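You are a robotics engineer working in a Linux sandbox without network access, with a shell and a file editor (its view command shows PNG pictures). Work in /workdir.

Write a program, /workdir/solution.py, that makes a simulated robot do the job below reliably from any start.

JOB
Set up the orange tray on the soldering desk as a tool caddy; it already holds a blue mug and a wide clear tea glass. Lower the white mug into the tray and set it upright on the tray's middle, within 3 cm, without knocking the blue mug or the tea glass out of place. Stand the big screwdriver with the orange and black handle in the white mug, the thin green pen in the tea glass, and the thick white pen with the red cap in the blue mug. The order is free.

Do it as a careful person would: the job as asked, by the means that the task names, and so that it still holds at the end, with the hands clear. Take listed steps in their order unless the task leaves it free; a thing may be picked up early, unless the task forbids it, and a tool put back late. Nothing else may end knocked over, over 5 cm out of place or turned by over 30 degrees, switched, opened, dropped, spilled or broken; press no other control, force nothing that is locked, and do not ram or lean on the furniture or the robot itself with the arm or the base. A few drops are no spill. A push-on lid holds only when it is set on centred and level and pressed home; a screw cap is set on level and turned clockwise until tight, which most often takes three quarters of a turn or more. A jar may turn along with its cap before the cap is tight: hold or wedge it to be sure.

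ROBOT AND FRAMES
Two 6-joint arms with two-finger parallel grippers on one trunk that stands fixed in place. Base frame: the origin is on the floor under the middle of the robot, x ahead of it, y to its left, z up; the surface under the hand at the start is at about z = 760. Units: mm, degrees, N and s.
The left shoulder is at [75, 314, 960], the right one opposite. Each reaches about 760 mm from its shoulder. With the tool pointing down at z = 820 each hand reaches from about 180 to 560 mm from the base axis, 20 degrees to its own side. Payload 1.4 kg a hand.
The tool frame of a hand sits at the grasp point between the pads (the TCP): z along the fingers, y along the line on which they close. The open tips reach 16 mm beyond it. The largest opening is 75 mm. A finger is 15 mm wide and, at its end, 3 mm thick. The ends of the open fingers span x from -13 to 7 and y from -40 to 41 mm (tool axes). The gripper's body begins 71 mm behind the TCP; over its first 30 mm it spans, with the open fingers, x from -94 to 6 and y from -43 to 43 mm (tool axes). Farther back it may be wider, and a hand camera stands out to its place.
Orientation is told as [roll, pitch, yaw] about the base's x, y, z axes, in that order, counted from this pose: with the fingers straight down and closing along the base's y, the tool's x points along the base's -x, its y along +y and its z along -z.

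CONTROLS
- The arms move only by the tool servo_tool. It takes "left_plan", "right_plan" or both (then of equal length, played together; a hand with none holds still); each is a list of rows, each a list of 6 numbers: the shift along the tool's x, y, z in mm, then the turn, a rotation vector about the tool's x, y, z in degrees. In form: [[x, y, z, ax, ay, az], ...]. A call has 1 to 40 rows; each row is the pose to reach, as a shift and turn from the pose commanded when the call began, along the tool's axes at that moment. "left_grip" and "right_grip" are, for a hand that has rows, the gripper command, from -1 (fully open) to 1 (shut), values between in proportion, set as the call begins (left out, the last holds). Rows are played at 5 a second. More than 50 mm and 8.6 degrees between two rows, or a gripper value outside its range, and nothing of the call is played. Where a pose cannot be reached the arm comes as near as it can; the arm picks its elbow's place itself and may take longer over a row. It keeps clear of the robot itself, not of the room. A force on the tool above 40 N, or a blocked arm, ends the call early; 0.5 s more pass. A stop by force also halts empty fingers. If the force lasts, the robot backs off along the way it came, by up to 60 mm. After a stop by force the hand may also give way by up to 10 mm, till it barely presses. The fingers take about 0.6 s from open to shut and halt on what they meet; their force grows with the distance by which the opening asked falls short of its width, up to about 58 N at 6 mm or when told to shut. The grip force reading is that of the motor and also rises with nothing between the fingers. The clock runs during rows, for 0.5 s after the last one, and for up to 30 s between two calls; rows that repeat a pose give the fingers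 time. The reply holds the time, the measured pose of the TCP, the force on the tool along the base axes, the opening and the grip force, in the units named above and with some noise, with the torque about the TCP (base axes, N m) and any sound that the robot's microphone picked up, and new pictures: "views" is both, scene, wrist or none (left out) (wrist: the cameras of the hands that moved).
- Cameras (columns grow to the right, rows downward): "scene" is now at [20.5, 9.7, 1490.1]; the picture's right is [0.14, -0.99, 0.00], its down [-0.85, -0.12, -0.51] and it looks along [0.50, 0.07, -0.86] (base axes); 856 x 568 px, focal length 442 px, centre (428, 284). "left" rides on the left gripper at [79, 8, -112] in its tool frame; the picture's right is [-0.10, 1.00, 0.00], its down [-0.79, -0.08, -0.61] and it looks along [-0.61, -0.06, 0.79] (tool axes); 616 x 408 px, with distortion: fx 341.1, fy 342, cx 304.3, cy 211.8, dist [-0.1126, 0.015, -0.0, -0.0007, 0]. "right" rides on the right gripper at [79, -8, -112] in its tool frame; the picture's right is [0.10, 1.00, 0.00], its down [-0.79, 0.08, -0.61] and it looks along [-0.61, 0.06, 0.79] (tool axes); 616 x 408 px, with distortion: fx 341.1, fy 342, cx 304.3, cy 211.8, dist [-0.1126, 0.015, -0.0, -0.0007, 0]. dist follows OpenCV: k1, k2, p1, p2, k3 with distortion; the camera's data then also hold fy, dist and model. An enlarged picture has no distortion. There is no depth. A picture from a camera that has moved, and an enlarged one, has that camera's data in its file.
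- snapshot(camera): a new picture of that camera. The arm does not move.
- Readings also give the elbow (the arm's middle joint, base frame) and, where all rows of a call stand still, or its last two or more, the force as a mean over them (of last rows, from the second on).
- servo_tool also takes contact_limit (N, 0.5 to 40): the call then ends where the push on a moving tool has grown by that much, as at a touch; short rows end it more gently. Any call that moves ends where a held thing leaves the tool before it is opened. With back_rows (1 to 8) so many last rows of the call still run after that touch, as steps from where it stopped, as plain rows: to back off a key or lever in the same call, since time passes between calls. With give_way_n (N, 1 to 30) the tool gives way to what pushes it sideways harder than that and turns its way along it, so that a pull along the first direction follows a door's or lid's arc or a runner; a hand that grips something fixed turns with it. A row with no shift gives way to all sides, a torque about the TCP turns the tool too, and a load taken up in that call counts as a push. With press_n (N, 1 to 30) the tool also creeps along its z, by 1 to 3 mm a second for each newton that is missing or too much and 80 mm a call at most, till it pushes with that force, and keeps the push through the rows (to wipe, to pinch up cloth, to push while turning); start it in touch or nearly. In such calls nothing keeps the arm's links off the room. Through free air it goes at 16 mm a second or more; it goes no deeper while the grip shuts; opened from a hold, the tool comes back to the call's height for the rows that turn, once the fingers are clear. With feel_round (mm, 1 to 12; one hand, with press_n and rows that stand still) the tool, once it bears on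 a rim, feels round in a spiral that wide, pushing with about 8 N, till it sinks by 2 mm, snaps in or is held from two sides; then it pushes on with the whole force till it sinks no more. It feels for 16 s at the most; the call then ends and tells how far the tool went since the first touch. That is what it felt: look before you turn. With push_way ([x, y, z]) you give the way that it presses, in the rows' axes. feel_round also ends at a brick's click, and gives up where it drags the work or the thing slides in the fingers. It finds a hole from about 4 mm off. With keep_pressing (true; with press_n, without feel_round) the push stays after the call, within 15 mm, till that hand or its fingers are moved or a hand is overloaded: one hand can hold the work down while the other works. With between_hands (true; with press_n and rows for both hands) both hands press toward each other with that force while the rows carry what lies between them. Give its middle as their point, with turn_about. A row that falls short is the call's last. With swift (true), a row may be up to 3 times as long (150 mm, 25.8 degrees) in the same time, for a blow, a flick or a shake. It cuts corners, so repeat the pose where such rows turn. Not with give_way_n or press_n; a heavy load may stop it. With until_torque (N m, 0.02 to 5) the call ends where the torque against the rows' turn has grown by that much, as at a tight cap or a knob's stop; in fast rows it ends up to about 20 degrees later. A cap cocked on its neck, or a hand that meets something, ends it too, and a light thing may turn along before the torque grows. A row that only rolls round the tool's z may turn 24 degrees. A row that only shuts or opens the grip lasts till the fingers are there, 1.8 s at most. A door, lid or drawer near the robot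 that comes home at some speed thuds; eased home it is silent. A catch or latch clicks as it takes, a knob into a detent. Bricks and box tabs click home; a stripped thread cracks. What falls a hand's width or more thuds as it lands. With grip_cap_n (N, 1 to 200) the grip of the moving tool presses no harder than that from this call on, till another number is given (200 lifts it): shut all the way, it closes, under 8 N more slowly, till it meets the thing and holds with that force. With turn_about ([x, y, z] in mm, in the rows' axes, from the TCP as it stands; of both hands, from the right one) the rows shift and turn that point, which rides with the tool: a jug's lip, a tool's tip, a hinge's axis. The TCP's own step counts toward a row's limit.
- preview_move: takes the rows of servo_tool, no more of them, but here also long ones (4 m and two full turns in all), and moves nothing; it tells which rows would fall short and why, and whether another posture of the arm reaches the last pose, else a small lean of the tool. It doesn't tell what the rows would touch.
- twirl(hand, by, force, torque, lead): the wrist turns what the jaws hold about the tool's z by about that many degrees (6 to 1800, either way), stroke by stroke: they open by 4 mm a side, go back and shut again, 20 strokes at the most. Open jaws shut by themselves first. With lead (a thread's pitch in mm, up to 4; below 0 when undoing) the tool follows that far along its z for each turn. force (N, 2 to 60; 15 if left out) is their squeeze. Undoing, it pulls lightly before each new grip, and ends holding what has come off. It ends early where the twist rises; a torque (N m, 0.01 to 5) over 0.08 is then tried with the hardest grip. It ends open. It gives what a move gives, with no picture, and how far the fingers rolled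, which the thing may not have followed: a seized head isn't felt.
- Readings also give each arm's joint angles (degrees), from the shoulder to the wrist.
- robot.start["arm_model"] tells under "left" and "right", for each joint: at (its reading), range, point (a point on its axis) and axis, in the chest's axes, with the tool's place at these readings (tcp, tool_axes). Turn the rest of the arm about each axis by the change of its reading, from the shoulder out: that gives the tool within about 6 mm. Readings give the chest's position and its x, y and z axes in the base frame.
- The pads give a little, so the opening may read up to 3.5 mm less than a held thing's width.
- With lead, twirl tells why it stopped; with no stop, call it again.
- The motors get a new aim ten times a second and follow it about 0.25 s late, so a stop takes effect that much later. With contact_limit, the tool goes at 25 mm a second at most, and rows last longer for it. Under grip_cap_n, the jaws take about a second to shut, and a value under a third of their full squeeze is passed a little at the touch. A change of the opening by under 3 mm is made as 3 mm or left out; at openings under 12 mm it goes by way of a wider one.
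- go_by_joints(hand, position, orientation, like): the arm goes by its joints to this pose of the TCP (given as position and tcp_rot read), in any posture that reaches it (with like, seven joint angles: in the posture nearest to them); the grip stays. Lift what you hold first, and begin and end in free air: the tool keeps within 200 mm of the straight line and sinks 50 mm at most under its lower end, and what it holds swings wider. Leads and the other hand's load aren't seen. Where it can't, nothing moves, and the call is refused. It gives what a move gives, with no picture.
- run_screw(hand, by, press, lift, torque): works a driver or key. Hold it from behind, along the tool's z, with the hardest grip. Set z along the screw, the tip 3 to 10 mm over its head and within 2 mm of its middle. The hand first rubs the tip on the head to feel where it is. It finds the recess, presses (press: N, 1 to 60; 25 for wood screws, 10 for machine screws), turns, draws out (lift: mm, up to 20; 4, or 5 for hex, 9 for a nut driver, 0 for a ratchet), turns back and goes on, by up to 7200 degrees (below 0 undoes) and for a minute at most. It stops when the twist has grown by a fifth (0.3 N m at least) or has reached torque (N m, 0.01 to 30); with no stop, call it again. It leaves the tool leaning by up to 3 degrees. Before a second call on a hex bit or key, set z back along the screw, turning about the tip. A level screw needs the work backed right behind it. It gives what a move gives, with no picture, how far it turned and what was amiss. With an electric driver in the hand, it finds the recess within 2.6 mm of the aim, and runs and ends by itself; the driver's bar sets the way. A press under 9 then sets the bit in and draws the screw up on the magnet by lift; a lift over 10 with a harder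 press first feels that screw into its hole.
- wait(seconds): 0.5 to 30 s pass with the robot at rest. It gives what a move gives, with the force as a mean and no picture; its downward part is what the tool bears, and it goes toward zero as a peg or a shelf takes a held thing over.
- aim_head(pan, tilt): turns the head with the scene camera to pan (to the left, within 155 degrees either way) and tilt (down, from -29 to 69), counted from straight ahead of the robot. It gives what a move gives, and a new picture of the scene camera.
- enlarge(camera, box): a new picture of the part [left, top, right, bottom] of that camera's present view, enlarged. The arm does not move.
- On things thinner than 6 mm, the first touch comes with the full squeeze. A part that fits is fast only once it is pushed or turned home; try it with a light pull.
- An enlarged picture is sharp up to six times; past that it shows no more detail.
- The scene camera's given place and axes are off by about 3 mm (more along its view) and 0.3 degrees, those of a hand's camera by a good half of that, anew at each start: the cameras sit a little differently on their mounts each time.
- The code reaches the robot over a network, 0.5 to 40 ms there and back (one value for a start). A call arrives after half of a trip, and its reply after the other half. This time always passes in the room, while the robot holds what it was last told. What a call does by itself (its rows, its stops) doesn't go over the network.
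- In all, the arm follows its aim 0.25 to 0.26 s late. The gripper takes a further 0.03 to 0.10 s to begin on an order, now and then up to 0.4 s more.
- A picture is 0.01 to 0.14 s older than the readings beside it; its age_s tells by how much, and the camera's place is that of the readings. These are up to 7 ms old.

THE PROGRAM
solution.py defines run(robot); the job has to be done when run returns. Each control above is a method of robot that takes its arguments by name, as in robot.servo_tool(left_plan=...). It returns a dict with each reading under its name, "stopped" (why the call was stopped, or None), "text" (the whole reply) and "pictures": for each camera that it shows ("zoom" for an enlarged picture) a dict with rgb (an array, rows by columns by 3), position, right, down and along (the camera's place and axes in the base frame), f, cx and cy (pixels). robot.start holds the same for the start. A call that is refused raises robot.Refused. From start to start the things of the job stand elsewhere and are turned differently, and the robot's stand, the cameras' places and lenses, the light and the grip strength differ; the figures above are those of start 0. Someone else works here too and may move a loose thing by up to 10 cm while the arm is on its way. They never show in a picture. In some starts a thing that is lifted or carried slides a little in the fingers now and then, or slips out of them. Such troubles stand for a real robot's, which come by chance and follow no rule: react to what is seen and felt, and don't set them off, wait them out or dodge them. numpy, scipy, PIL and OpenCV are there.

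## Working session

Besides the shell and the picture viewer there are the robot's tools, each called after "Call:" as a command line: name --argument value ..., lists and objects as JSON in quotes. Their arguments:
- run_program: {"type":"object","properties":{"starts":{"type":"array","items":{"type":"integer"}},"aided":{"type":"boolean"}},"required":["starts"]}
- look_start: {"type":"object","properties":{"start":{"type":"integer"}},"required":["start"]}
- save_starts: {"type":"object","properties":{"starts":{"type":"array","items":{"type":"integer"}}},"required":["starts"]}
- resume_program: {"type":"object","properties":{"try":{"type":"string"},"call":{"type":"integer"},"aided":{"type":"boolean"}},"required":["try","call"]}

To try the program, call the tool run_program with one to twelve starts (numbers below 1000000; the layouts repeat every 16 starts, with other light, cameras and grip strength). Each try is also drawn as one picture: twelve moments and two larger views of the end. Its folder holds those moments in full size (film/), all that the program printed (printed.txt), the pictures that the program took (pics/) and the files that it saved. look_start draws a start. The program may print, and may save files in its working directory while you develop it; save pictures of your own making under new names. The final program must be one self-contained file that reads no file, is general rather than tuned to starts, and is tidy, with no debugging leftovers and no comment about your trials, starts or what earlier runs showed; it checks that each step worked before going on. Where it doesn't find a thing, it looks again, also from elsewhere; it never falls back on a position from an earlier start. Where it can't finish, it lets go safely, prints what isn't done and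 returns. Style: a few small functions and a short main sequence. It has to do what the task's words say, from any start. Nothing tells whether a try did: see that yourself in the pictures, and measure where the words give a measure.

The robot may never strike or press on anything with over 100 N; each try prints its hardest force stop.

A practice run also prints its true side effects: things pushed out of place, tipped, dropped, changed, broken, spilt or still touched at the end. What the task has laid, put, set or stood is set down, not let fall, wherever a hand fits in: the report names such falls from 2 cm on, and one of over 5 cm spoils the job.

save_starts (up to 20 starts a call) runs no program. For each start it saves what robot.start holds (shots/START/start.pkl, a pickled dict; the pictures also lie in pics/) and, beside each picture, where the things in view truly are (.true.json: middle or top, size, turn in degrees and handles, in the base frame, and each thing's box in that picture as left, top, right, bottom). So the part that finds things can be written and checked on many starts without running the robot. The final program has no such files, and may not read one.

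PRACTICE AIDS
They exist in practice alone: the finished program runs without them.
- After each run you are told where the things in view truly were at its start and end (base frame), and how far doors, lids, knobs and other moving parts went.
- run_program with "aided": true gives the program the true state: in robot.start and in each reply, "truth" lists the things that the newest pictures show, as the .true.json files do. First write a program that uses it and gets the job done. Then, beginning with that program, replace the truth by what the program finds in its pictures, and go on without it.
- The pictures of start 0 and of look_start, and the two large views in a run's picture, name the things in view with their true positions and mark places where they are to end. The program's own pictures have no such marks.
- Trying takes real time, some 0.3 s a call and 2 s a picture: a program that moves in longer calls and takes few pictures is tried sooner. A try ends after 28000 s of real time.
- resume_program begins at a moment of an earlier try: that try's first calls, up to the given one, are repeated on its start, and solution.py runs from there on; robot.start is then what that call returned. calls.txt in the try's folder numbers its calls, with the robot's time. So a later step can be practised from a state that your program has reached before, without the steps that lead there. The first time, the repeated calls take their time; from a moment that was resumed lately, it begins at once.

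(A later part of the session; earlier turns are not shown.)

View /workdir/pics/m0.png

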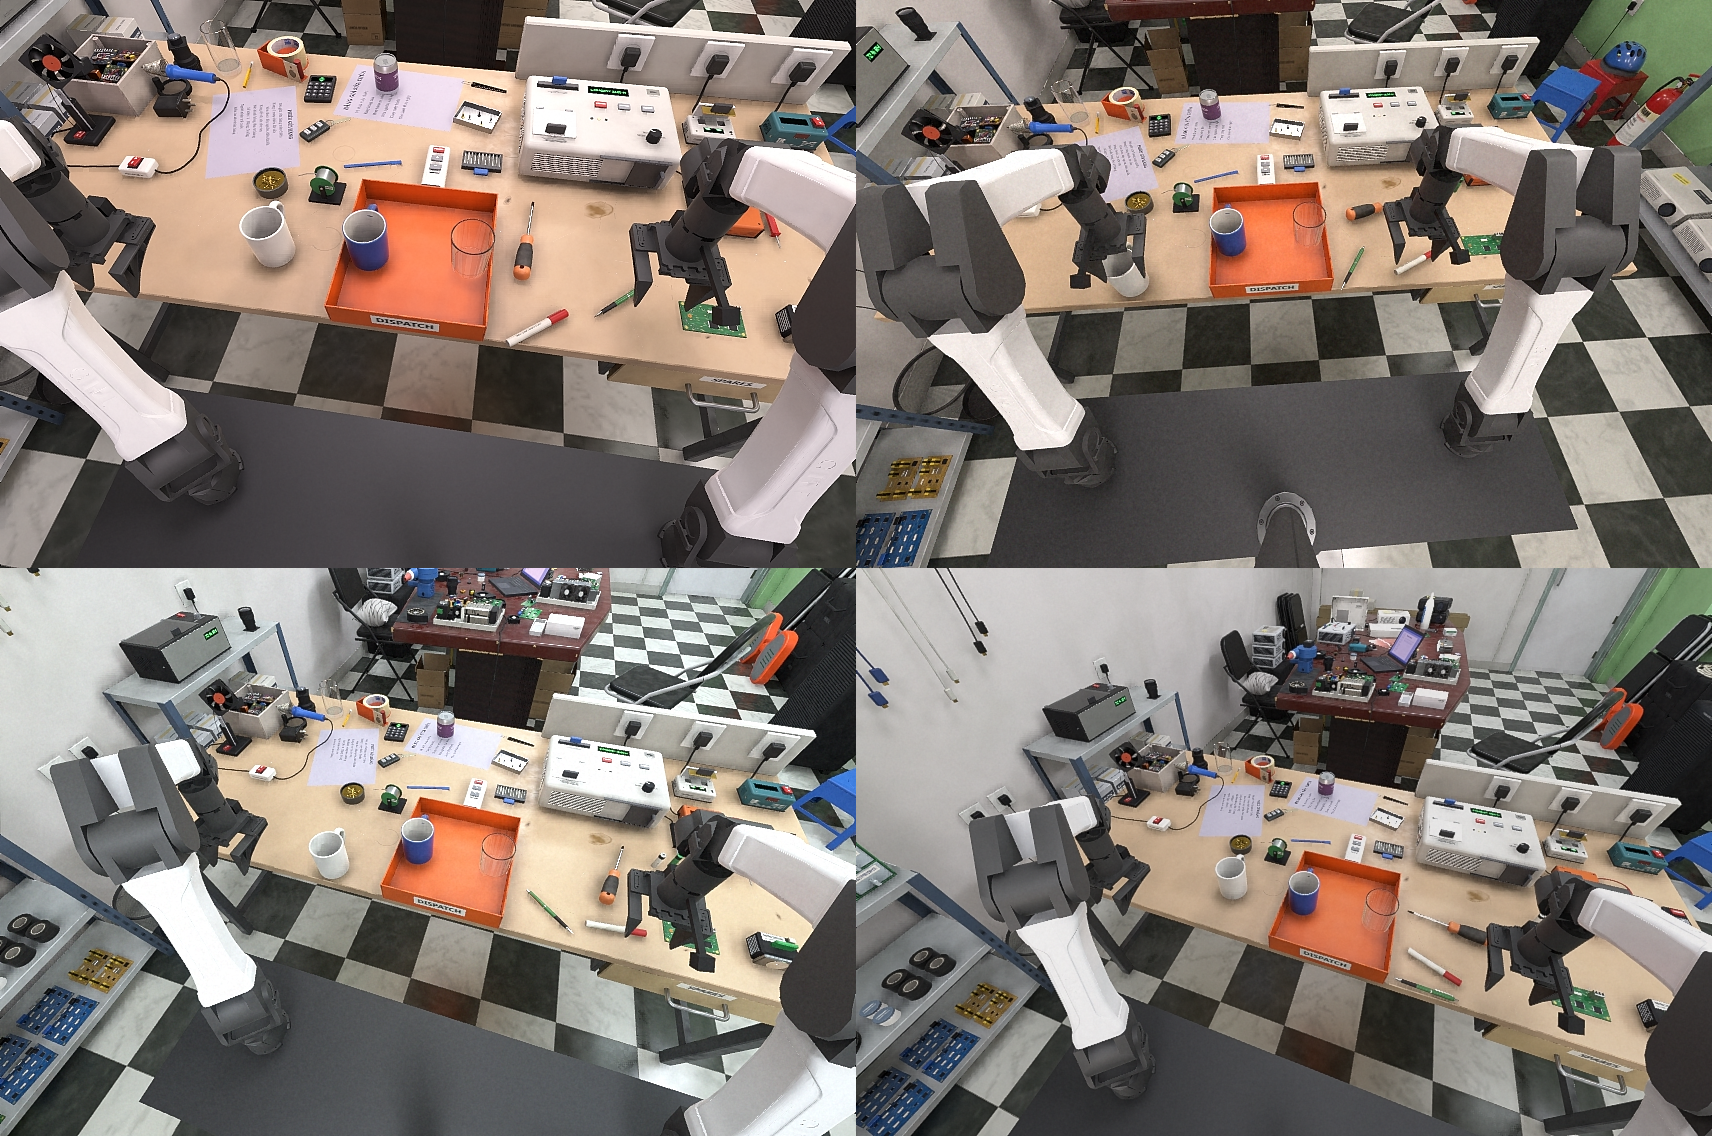

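View /workdir/pics/m1.png

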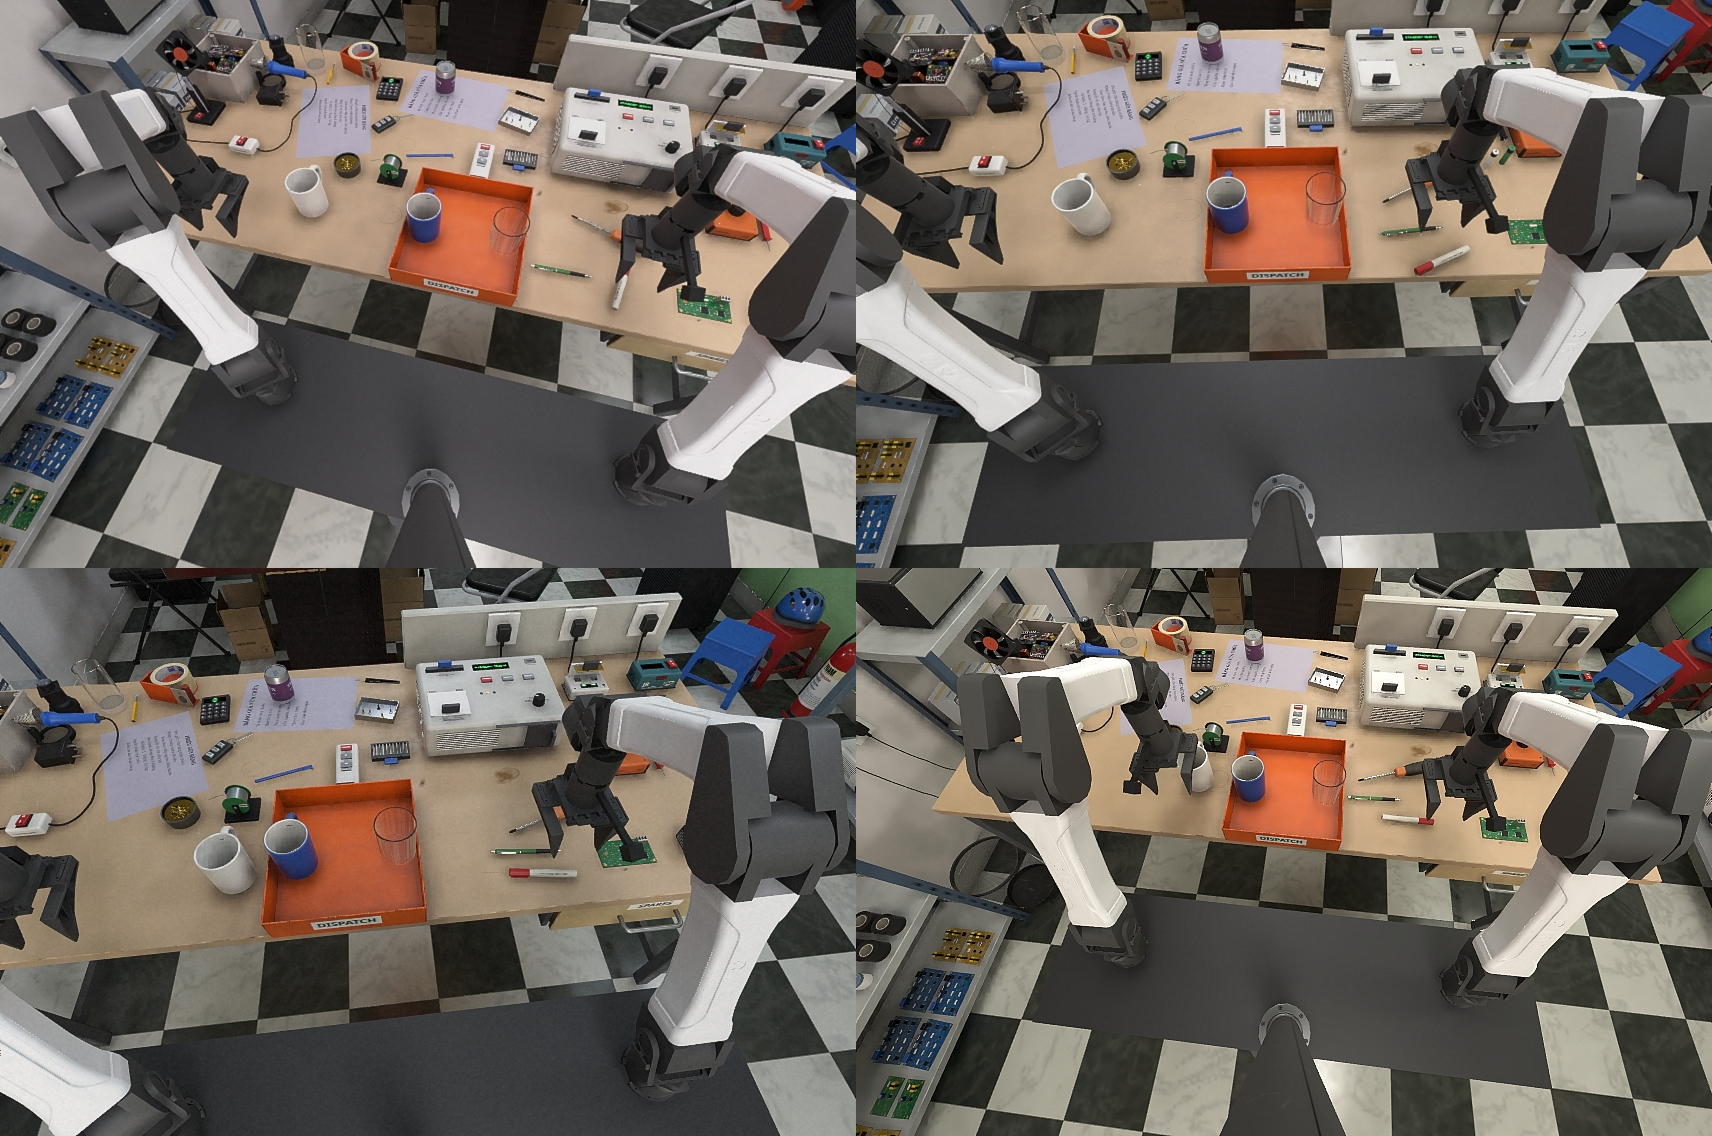

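View /workdir/pics/m2.png

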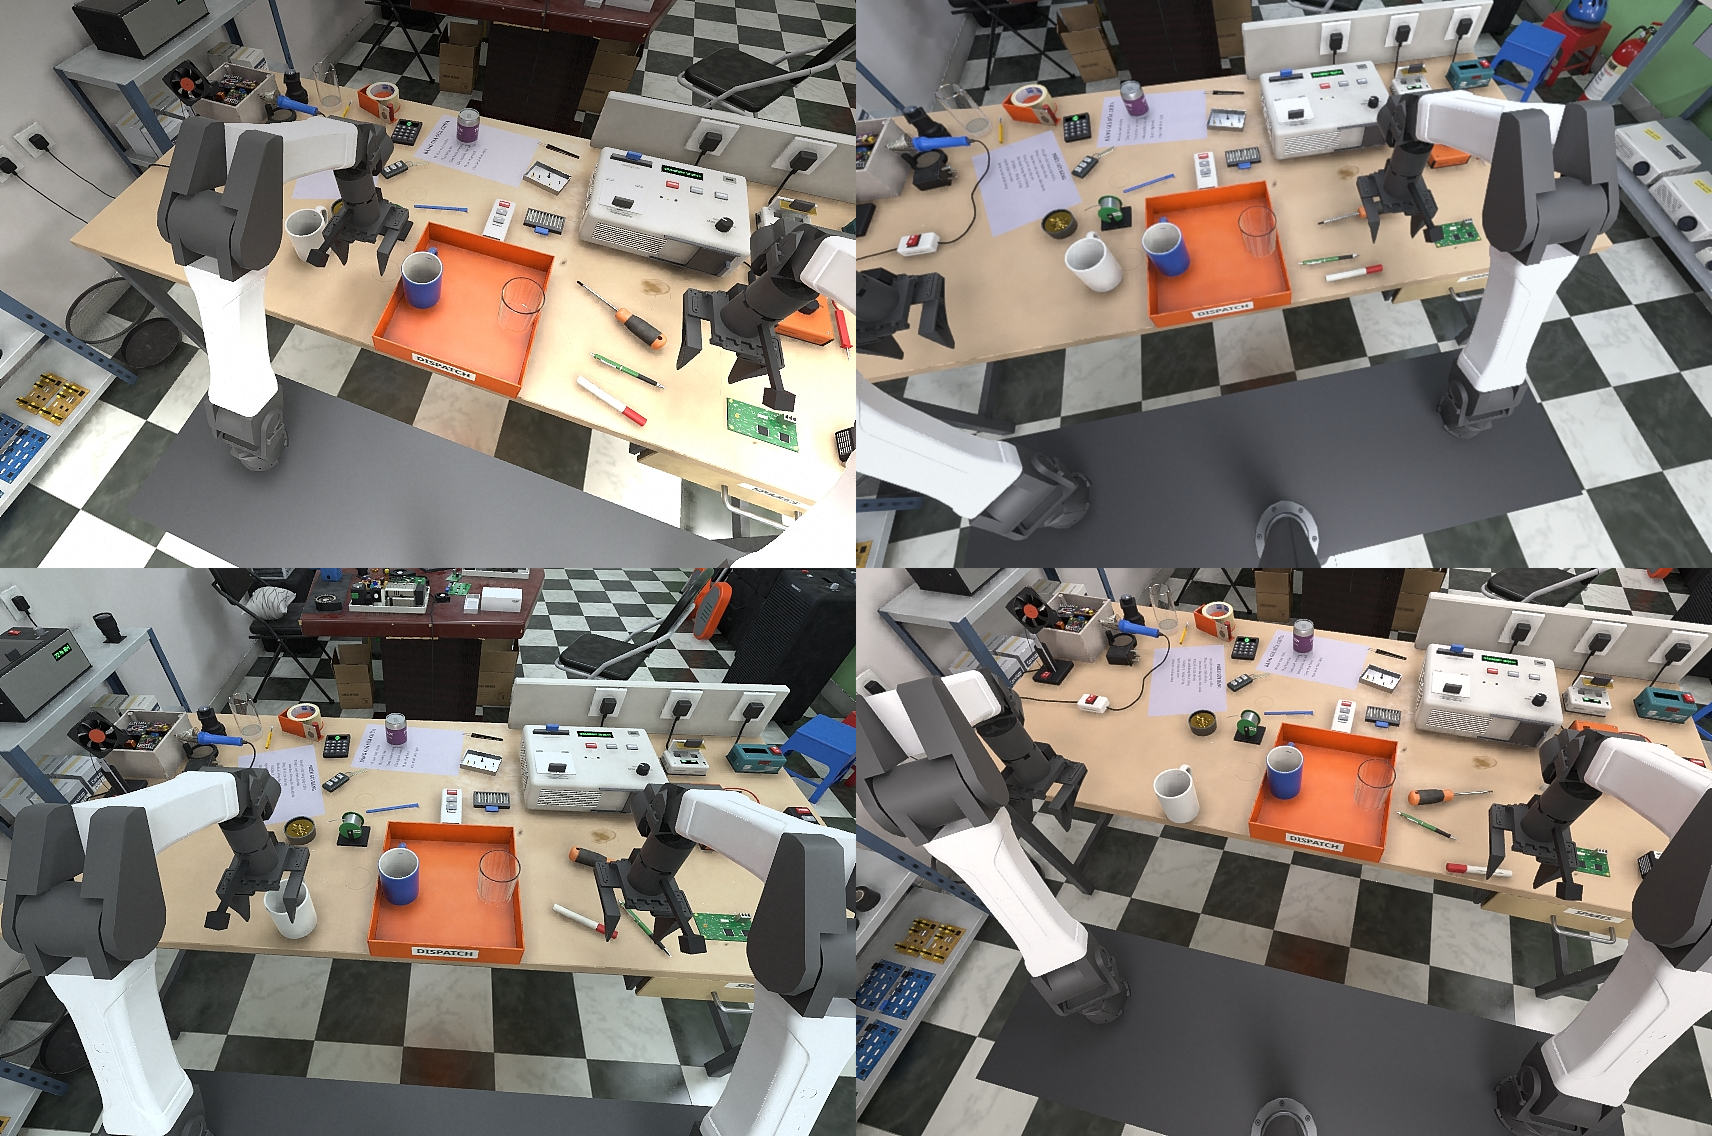

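View /workdir/pics/m3.png

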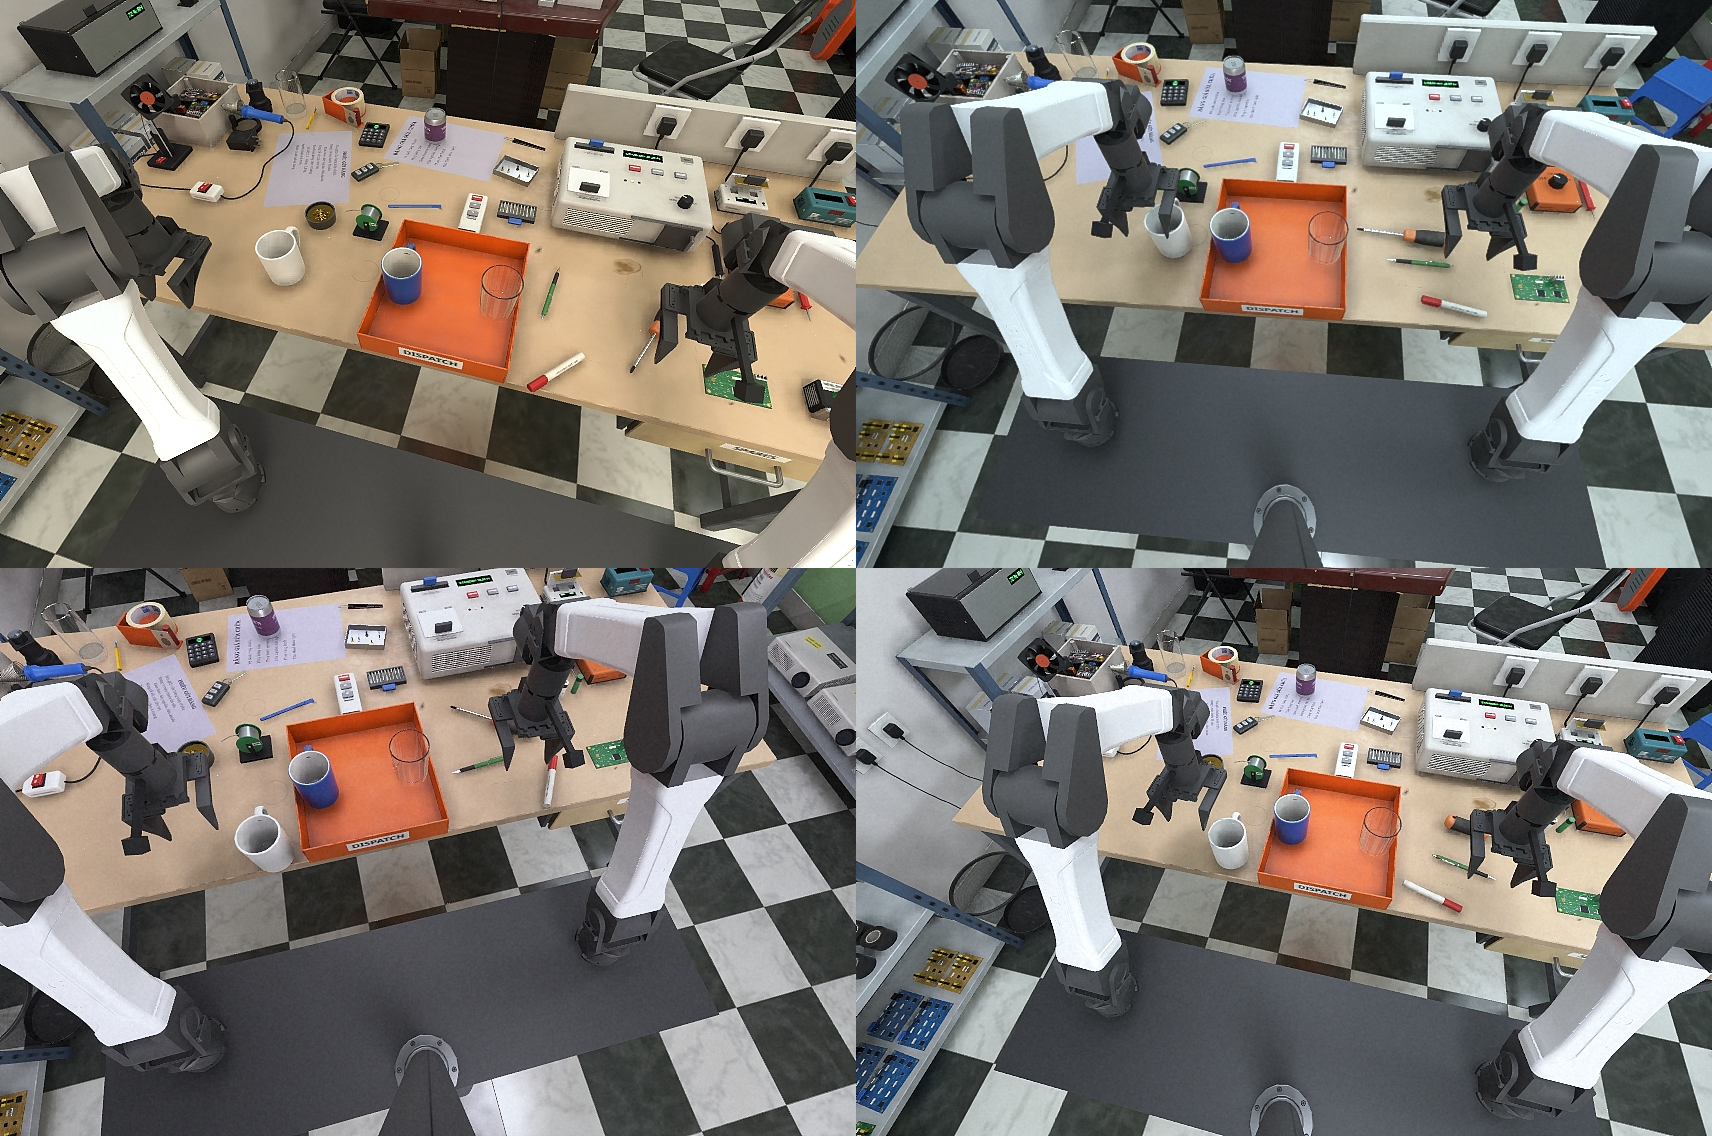

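```bash
mkdir -p /workdir/dev && cd /workdir/dev && cat > kin.py <<'EOF'
import numpy as np
from scipy.spatial.transform import Rotation as Rot
DOWN = np.diag([-1.0, 1.0, -1.0])
def pose(R, p):
    T = np.eye(4); T[:3, :3] = R; T[:3, 3] = p
    return T
def turn(axis, deg):
    return Rot.from_rotvec(np.radians(deg) * np.asarray(axis, float)).as_matrix()
def read_pose(r, side):
    return pose(Rot.from_euler('xyz', r[side + '_tcp_rot'], degrees=True).as_matrix() @ DOWN, r[side + '_position'])
def rpy_pose(p, rpy):
    return pose(Rot.from_euler('xyz', rpy, degrees=True).as_matrix() @ DOWN, p)
J = [0, 1, 3, 4, 5, 6]
class Kin:
    def __init__(s, start, side):
        m = start['arm_model'][side]
        c = np.array(start['chest position'])
        s.at = np.array(m['at'])[J]; s.range = np.array(m['range'])[J]
        s.point = np.array(m['point'])[J] + c
        s.axis = np.array(m['axis'])[J]; s.axis /= np.linalg.norm(s.axis, axis=1)[:, None]
        s.tool = pose(Rot.from_matrix(np.array(m['tool_axes']).T).as_matrix(), np.array(m['tcp']) + c)
        s.K = np.array([np.cross(np.eye(3), a) for a in s.axis])
    def chain(s, q):
        R, p = np.eye(3), np.zeros(3); P, A = [], []
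        for a, k, pt, ax in zip(np.radians(q - s.at), s.K, s.point, s.axis):
            P.append(R @ pt + p); A.append(R @ ax)
            R = R @ (np.eye(3) + np.sin(a) * k + (1 - np.cos(a)) * k @ k)
            p = P[-1] - R @ pt
        return pose(R, p) @ s.tool, np.array(P), np.array(A)
    def fk(s, q): return s.chain(q)[0]
    def ik(s, T, q, margin=3):
        q = np.array(q, float)
        for _ in range(60):
            F, P, A = s.chain(q)
            e = np.r_[T[:3, 3] - F[:3, 3], 200 * Rot.from_matrix(T[:3, :3] @ F[:3, :3].T).as_rotvec()]
            if np.linalg.norm(e) < 0.3: return q
            Jm = np.hstack([np.cross(A, F[:3, 3] - P), 200 * A]).T
            d = np.degrees(np.linalg.solve(Jm.T @ Jm + 100 * np.eye(6), Jm.T @ e))
            q = np.clip(q + d * min(1, 25 / np.abs(d).max()), s.range[:, 0] + margin, s.range[:, 1] - margin)
        return None
EOF
cat > t1.py <<'EOF'
from kin import *
import pickle
np.set_printoptions(precision=1,suppress=True,linewidth=150)
s=pickle.load(open('../shots/0/start.pkl','rb'))
for i in range(4):
  s2=pickle.load(open(f'../shots/{i}/start.pkl','rb'))
  for side in('left','right'):
    k=Kin(s,side); print(side,k.fk(np.array(s2[side+'_joint angles'])[J])[:3,3]-s2[side+'_position'])
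k=Kin(s,'right')
print(k.chain(np.array([0,0,90,0,90,0.]))[1], k.fk(np.array([0,0,90,0,90,0.])))
for z in (770,880,990):
  for tilt in (-40,-30,-20,0,20,30,40,50,60,70,80):
    ok=[]
    for r in range(150,800,10):
        q=k.ik(rpy_pose([60+r,-300,z],[0,-tilt,0]),k.at)
        if q is not None: ok.append(r)
    print(z,tilt,ok[:1],ok[-1:])
EOF
python3 t1.py
```

```text
left [-0.5 -0.1  0. ]
right [-0.1 -0.1 -0.2]
left [ 0.3 -0.   0.4]
right [ 0.2 -0.3  0.5]
left [-0.1 -0.9  0. ]
right [ 0.  -0.1  0.1]
left [0.2 0.1 0.4]
right [-0.2 -0.2  0.2]
[[  60.  -300.2  919.2]
 [  80.  -300.2  960.1]
 [  80.  -300.2 1224.1]
 [ 325.  -300.2 1284.1]
 [ 399.1 -300.2 1323.6]
 [ 434.3 -300.2 1284.1]] [[  -0.    -0.     1.   565.4]
 [  -0.     1.     0.  -300.2]
 [  -1.    -0.    -0.  1240.1]
 [   0.     0.     0.     1. ]]
770 -40 [150] [290]
770 -30 [150] [340]
770 -20 [150] [390]
770 0 [150] [490]
770 20 [150] [570]
770 30 [200] [610]
770 40 [240] [650]
770 50 [280] [690]
770 60 [310] [720]
770 70 [420] [740]
770 80 [510] [750]
880 -40 [150] [210]
880 -30 [150] [270]
880 -20 [150] [330]
880 0 [150] [450]
880 20 [150] [550]
880 30 [150] [590]
880 40 [150] [640]
880 50 [160] [680]
880 60 [270] [710]
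880 70 [320] [740]
880 80 [360] [760]
990 -40 [] []
990 -30 [] []
990 -20 [] []
990 0 [150] [350]
990 20 [150] [500]
990 30 [150] [540]
990 40 [150] [590]
990 50 [150] [640]
990 60 [150] [680]
990 70 [190] [720]
990 80 [230] [750]
```

```bash
cd /workdir; ls . dev
```

```text
.:
dev
pics
shots
start0

dev:
kin.py
t1.py
```

```bash
cd /workdir/dev && cat > arm0.py <<'EOF'
import pickle
LOG = []
def keep(r, tag):
    LOG.append((tag, r))
    return r
class Arm:
    def __init__(s, robot, side):
        s.robot, s.side, s.kin, s.r = robot, side, Kin(robot.start, side), robot.start
        s.cmd = read_pose(s.r, side)
    @property
    def T(s): return read_pose(s.r, s.side)
    @property
    def q(s): return np.array(s.r[s.side + '_joint angles'])[J]
    def play(s, poses, **kw):
        base = np.linalg.inv(s.T)
        rows = []
        for P in poses:
            D = base @ P
            rows.append([*map(float, D[:3, 3]), *map(float, Rot.from_matrix(D[:3, :3]).as_rotvec(degrees=True))])
        s.r = s.robot.servo_tool(**{s.side + '_plan': rows}, **kw)
        return s.r
    def go(s, T, **kw):
        q0 = s.q; q1 = s.kin.ik(T, q0)
        if q1 is None: print('no ik', T[:3, 3]); return None
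        for n in range(1, 41):
            P = [s.kin.fk(q0 + (q1 - q0) * i / n) for i in range(n + 1)]
            d = [np.linalg.inv(a) @ b for a, b in zip(P, P[1:])]
            if max(max(np.linalg.norm(x[:3, 3]) / 35, Rot.from_matrix(x[:3, :3]).magnitude() / 0.13) for x in d) < 1: break
        r = s.play(P[1:] + P[-1:], **kw)
        e = np.linalg.inv(T) @ s.T
        print(s.side, 'to', T[:3, 3].round(), 'err', (s.T[:3, 3] - T[:3, 3]).round(1), Rot.from_matrix(e[:3, :3]).as_rotvec(degrees=True).round(1), 'F', r[s.side + '_wrist_force'], 'q', s.q, r['stopped'], 't', r['t'])
        return r
def yt(p, yaw, tilt, roll=0):
    return pose(turn([0, 0, 1], yaw) @ turn([0, 1, 0], -tilt) @ DOWN @ turn([0, 0, 1], roll), p)
EOF
cat > e1.py <<'EOF'
def run(robot):
    L, R = Arm(robot, 'left'), Arm(robot, 'right')
    keep(robot.start, 'start')
    L.go(yt([200, 560, 960], 50, 0)); R.go(yt([200, -560, 960], -50, 0))
    r = keep(robot.aim_head(pan=0, tilt=55), 'head'); print(r['text'])
    r = keep(robot.enlarge(camera='scene', box=[278, 184, 578, 384]), 'zoom'); print(r['text'][:600])
    print({k: v for k, v in r['pictures']['zoom'].items() if k != 'rgb'}, r['pictures']['zoom']['rgb'].shape, list(r))
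    for p, yaw, tilt, roll in [((400, -300, 930), 0, 0, 0), ((400, -300, 860), 0, 0, 80), ((400, -300, 860), 0, 0, -80), ((500, -250, 860), 5, 30, 0), ((420, -200, 860), 15, -15, 0),
                               ((440, -250, 860), 90, 25, 0), ((440, -250, 860), -90, 25, 0), ((420, -50, 960), 35, 20, 0), ((490, 90, 980), 42, 50, 0), ((490, 90, 910), 42, 50, 0), ((490, 190, 910), 48, 60, 0), ((400, -100, 980), 30, 20, 0)]:
        r = R.go(yt(p, yaw, tilt, roll), views='both')
        if r: keep(r, 'right')
    R.go(yt([200, -560, 960], -50, 0))
    for p, yaw, tilt, roll in [((400, 400, 950), 15, 0, 0), ((450, 350, 920), 0, 20, 0), ((450, 350, 920), -30, 20, 0), ((480, 100, 920), -25, 20, 0), ((400, 150, 980), -25, 10, 0)]:
        r = L.go(yt(p, yaw, tilt, roll), views='both')
        if r: keep(r, 'left')
    pickle.dump(LOG, open('log.pkl', 'wb'))
EOF
cat kin.py arm0.py e1.py > ../solution.py
```

```text
(no output)
```

Call:
run_program --starts '[0]' --aided true

```text
start 0: the program ran to its end; ended at 50 s after 21 calls; force stops 0; side effects: none; picture: runs/002_start0/film.png
truly, at the start (base frame, mm): mug middle [496.0, 386.0, 807.0], turned 0.0 degrees; dispatch tray top [495.0, 101.0, 763.0], turned -90.0 degrees; pen middle [467.0, -289.0, 765.0], turned 130.0 degrees; tea glass middle [504.0, 2.0, 809.0], turned -90.0 degrees; cross screwdriver middle [581.0, -108.0, 775.0], turned -5.0 degrees; flux pen middle [384.0, -132.0, 767.0], turned -54.0 degrees; mug middle [513.0, 198.0, 810.0], turned 0.0 degrees; cracked ballast board middle [450.0, -450.0, 772.0], turned -90.0 degrees; rechargeable cell middle [630.0, -390.0, 785.0], turned -90.0 degrees; desk spares drawer middle [488.0, -500.0, 659.0], slid to 0.0 (shut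 0.0, open 312.0); new lamp module middle [450.0, -600.0, 790.0], turned -90.0 degrees; white projector lens shutter middle [742.0, -346.0, 815.0], slid to 0.0 (shut 0.0, open 66.0); brass wool pot middle [645.0, 450.0, 769.0], turned -90.0 degrees; black meter probe middle [735.0, -450.0, 767.0], turned 0.0 degrees; white projector focus dial middle [800.0, -340.0, 868.0], turned to 0.0 degrees (shut 0.0, open 120.0); soldering iron power switch middle [650.0, 760.0, 788.0], turned to -7.0 degrees (shut -7.0, open 7.0)
truly, at the end (base frame, mm): mug middle [496.0, 386.0, 807.0], turned 0.0 degrees; dispatch tray top [495.0, 101.0, 763.0], turned -90.0 degrees; pen middle [467.0, -289.0, 765.0], turned 130.0 degrees; tea glass middle [504.0, 2.0, 809.0], turned -90.0 degrees; cross screwdriver middle [581.0, -108.0, 775.0], turned -5.0 degrees; flux pen middle [384.0, -132.0, 767.0], turned -54.0 degrees; mug middle [513.0, 198.0, 810.0], turned 0.0 degrees; dispatch tray middle [495.0, 101.0, 790.0], turned -90.0 degrees; new lamp module middle [450.0, -600.0, 790.0], turned -90.0 degrees; air conditioner remote battery lid middle [666.0, 100.0, 793.0], turned to -0.0 degrees (shut 0.0, open 105.0); cracked ballast board middle [450.0, -450.0, 772.0], turned -90.0 degrees; solder spool reel middle [645.0, 325.0, 800.0], turned to 0.0 degrees (shut 0.0, open 360.0); solder spool middle [645.0, 335.0, 790.0], turned -90.0 degrees; air conditioner remote down button middle [731.0, 100.0, 787.0], slid to -0.0 (shut 0.0, open 3.0); air conditioner remote middle [725.0, 100.0, 772.0], turned -90.0 degrees; air conditioner remote up button middle [758.0, 100.0, 787.0], slid to -0.0 (shut 0.0, open 3.0)
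truly, parts that move: desk spares drawer slides from 0 (shut) to 312 (open) mm: 0 at the start, 0 to 0 on the way, 0 at the end; white projector lens shutter slides from 0 (shut) to 66 (open) mm: 0 at the start, 0 to 0 on the way, 0 at the end; white projector focus dial turns from 0 (shut) to 120 (open) degrees: 0 at the start, 0 to 0 on the way, 0 at the end; soldering iron power switch turns from -7 (shut) to 7 (open) degrees: -7 at the start, -7 to -7 on the way, -7 at the end; multimeter range dial turns from 0 (shut) to 120 (open) degrees: 0 at the start, 0 to 0 on the way, 0 at the end; white projector lamp cover turns from 0 (shut) to 105 (open) degrees: -0 at the start, -0 to -0 on the way, -0 at the end; air conditioner remote battery lid turns from 0 (shut) to 105 (open) degrees: -0 at the start, -0 to -0 on the way, -0 at the end; air conditioner remote down button slides from 0 (shut) to 3 (open) mm: -0 at the start, -0 to -0 on the way, -0 at the end
737]), 'along': array([ 5.737e-01, -8.000e-04, -8.190e-01]), 'f': 1256.8, 'cx': 428.0, 'cy': 284.0, 'age_s': 0.014} (568, 856, 3) ['stopped', 'text', '2.84 times; it has an f, cx and cy of its own', 'truth', 'pictures']
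right to [ 400. -300.  930.] err [-2.1  3.   5.8] [-0.3 -0.2 -0.1] F [-5.1, -0.4, -0.5] q [ 0.3 24.7 84.5 70.7 89.7  0.2] None t 9.1
right to [ 400. -300.  860.] err [ 1.3 -0.7 -2.8] [ 0.8 -0.  -0.6] F [3.8, -0.4, -0.7] q [ -7.1  23.6 104.6  52.5  90.2  72.3] None t 12.1
right to [ 400. -300.  860.] err [ 0.9 -2.4 -1.3] [0.2 0.  0.9] F [1.7, 0.8, -1.8] q [  6.7  22.6 105.7  51.5  90.1 -72.4] None t 17.2
right to [ 500. -250.  860.] err [-3.5  0.9  5.8] [-0.2 -0.1 -0.6] F [-4.8, -1.7, 1.1] q [  6.8  24.  104.4  21.4  90.7   0.9] None t 20.2
right to [ 420. -200.  860.] err [ 3.9 -0.5 -0.3] [-0.  -1.1  0.5] F [-6.4, -1.9, -0.6] q [15.2 52.1 60.7 81.1 90.   0.7] None t 22.3
right to [ 440. -250.  860.] err [-1.2  1.5 -5.3] [-1.1  0.5  0.4] F [3.7, 0.1, -1.5] q [  3.4  29.   96.4  54.4  65.5 -86.4] None t 25.5
no ik [ 440. -250.  860.]
right to [420. -50. 960.] err [-0.2  0.   1.9] [-0.4 -0.5 -0.3] F [0.9, -0.6, -1.1] q [34.7 27.8 73.9 57.8 89.5 -0.6] None t 28.1
right to [490.  90. 980.] err [-2.1 -2.3  6.6] [ 0.5 -0.2  0.1] F [-0.4, -0.2, 0.2] q [42.4 34.3 70.4 25.1 90.8  0.3] None t 29.8
right to [490.  90. 910.] err [3.2 3.  6.5] [ 0.1 -0.7  0.2] F [3.7, 4.3, 2.3] q [42.3 38.1 80.6 10.6 90.4  0.4] None t 31.1
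right to [490. 190. 910.] err [-2.3 -4.8 -6.8] [ 0.   0.9 -0.1] F [-4.5, -5.6, 0.7] q [48.7 49.3 70.1  1.5 90.7  0.3] None t 32.5
right to [ 400. -100.  980.] err [ 4.8  4.9 -8.2] [-0.2 -0.5 -0.8] F [4.2, 2.8, 1.2] q [30.8 19.1 84.1 56.4 90.1  0. ] None t 35.2
right to [ 200. -560.  960.] err [-5.6 -2.7  1.4] [0.3 0.4 0.6] F [1.2, -1.5, -0.7] q [-61.1  14.9  92.   73.4  90.3 -10.6] None t 39.8
left to [400. 400. 950.] err [-0.2  0.1  5.9] [ 0.4 -0.3 -0.3] F [-4.1, -0.7, -1.2] q [-16.4  28.2  74.7  76.7  89.6  -1.2] None t 42.3
left to [450. 350. 920.] err [-1.3  2.8 -7.2] [-0.4  1.  -0.4] F [4.4, 1.1, 0.2] q [-7.8 19.8 96.4 44.9 87.9 -7. ] None t 43.8
left to [450. 350. 920.] err [-0.8 -3.8  1.6] [-0.1 -0.3  0.3] F [2.0, -0.2, 0.8] q [ -8.2  19.8  94.2  49.7  77.7 -36.7] None t 45.6
left to [480. 100. 920.] err [-1.   2.2  5.9] [ 0.3 -0.8  0.7] F [-4.4, 2.1, -0.4] q [25.3 33.9 72.9 52.4 89.9 -0.5] None t 48.0
left to [400. 150. 980.] err [ 3.3 -2.2 -3.7] [-0.3  0.5 -0.5] F [6.1, -2.9, 2.4] q [24.  24.  75.4 71.1 90.1 -0.4] None t 49.5
```

```bash
cd /workdir; ls runs/* runs/002_start0/pics | head -70; head -c 1800 runs/002_start0/printed.txt; cat runs/002_start0/calls.txt | cut -c1-150 | head -8
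```

```text
runs/002_start0:
calls.txt
film
film.png
log.pkl
pics
printed.txt
solution.py

runs/002_start0/pics:
000_left.json
000_left.png
000_right.json
000_right.png
000_scene.json
000_scene.png
004_scene.json
004_scene.png
005_zoom.json
005_zoom.png
006_right.json
006_right.png
006_scene.json
006_scene.png
007_right.json
007_right.png
007_scene.json
007_scene.png
008_right.json
008_right.png
008_scene.json
008_scene.png
009_right.json
009_right.png
009_scene.json
009_scene.png
010_right.json
010_right.png
010_scene.json
010_scene.png
011_right.json
011_right.png
011_scene.json
011_scene.png
012_right.json
012_right.png
012_scene.json
012_scene.png
013_right.json
013_right.png
013_scene.json
013_scene.png
014_right.json
014_right.png
014_scene.json
014_scene.png
015_right.json
015_right.png
015_scene.json
015_scene.png
016_right.json
016_right.png
016_scene.json
016_scene.png
018_left.json
018_left.png
018_scene.json
018_scene.png
019_left.json
019_left.png
left to [200. 560. 960.] err [ 1.1  0.8 -3. ] [-0.1  0.1  0.4] F [3.8, 6.6, 2.5] q [-60.   15.   92.8  72.3  90.1 -10.4] None t 2.2
right to [ 200. -560.  960.] err [-0.5 -1.1 -3.7] [0.3 0.1 0.1] F [3.8, -4.4, 0.5] q [-60.2  14.9  93.1  72.1  90.3 -10.1] None t 5.1
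t: 6.2
left_position: [200.7, 560.7, 956.9]
left_tcp_rot: [0.0, 0.1, 49.7]
left_wrist_force: [2.1, 3.0, 0.4]
left_torque: [0.0, 0.02, -0.04]
left_width: 75.0
left_grasp_force: 0.1
left_joint angles: [-60.1, 15.0, 0.0, 92.8, 72.3, 90.1, -10.4]
left_elbow: [104.0, 377.0, 1214.9]
right_position: [199.8, -560.8, 956.3]
right_tcp_rot: [-0.2, 0.1, -50.1]
right_wrist_force: [1.7, -1.6, 0.2]
right_torque: [-0.06, 0.03, -0.04]
right_width: 75.0
right_grasp_force: 0.1
right_joint angles: [-60.2, 14.9, 0.0, 93.1, 72.1, 90.2, -10.1]
right_elbow: [104.1, -376.0, 1214.9]
chest position: [-0.0, -0.2, 960.1]
chest axes: [[1.0, 0.0, 0.0], [0.0, 1.0, 0.0], [0.0, 0.0, 1.0]]
head pan, tilt: [-0.1, 55.0]
2.84 times; it has an f, cx and cy of its own
{'position': array([ 2.6100e+01, -1.0000e-01,  1.4957e+03]), 'right': array([-0.0013, -1.    ,  0.    ]), 'down': array([-0.819 ,  0.0011, -0.5737]), 'along': array([ 5.737e-01, -8.000e-04, -8.190e-01]), 'f': 1256.8, 'cx': 428.0, 'cy': 284.0, 'age_s': 0.014} (568, 856, 3) ['stopped', 'text', '2.84 times; it has an f, cx and cy of its own', 'truth', 'pictures']
right to [ 400. -300.  930.] err [-2.1  3.   5.8] [-0.3 -0.2 -0.1] F [-5.1, -0.4, -0.5] q [ 0.3 24.7 84.5 70.7 89.7  0.2] None t 9.1
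right to [ 400. -300.  860.] err [ 1.3 -0.7 -2.8] [ 0.8 -0.  -0.6] F [3.8, -0.4, -0.7] q [ -7.1  23.6 104.6  52.5  90.2  72.3] None t 12.1
right to [ 400. -300.  860.] err [ 0.9 -2.4 -1.3] [0.2 0.  0.9] F [1.7, 0.8, -1.8] q [  6.7  22.6 105.7  51.5  90.1 -72.4] None t 17.2
right to [ 500. -250.  861 2.2 s servo_tool
2 5.1 s servo_tool
3 6.2 s aim_head
4 6.2 s enlarge
5 9.1 s servo_tool
6 12.1 s servo_tool
7 17.2 s servo_tool
8 20.2 s servo_tool
```

View /workdir/runs/002_start0/film.png

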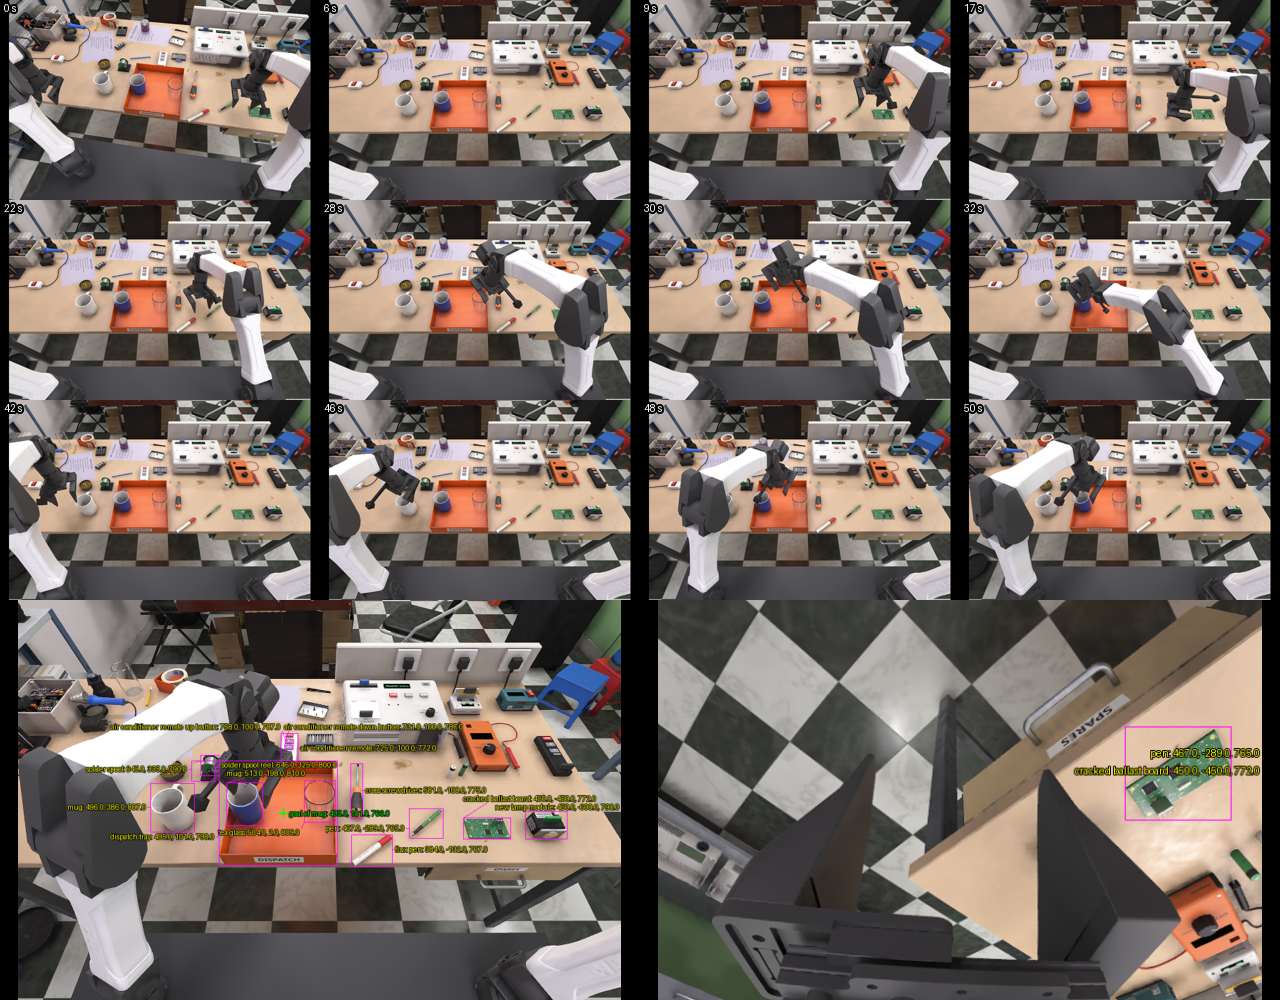

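```bash
cd /workdir; python3 -c "
import cv2,numpy as np
d='runs/002_start0/pics/'
ims=[cv2.imread(d+f'{i:03d}_right.png') for i in (6,7,9,12,13,14)]
cv2.imwrite('pics/a.png',np.vstack([np.hstack(ims[:3]),np.hstack(ims[3:])]))
ims=[cv2.resize(cv2.imread(d+f'{i:03d}_scene.png')[y:y+200,x:x+250],None,fx=2.4,fy=2.4,interpolation=cv2.INTER_CUBIC) for i,x,y in ((6,560,120),(7,540,150),(8,560,150),(13,330,120),(14,320,140),(15,270,140))]
cv2.imwrite('pics/b.png',np.vstack([np.hstack(ims[:3]),np.hstack(ims[3:])]))
"
```

```text
(no output)
```

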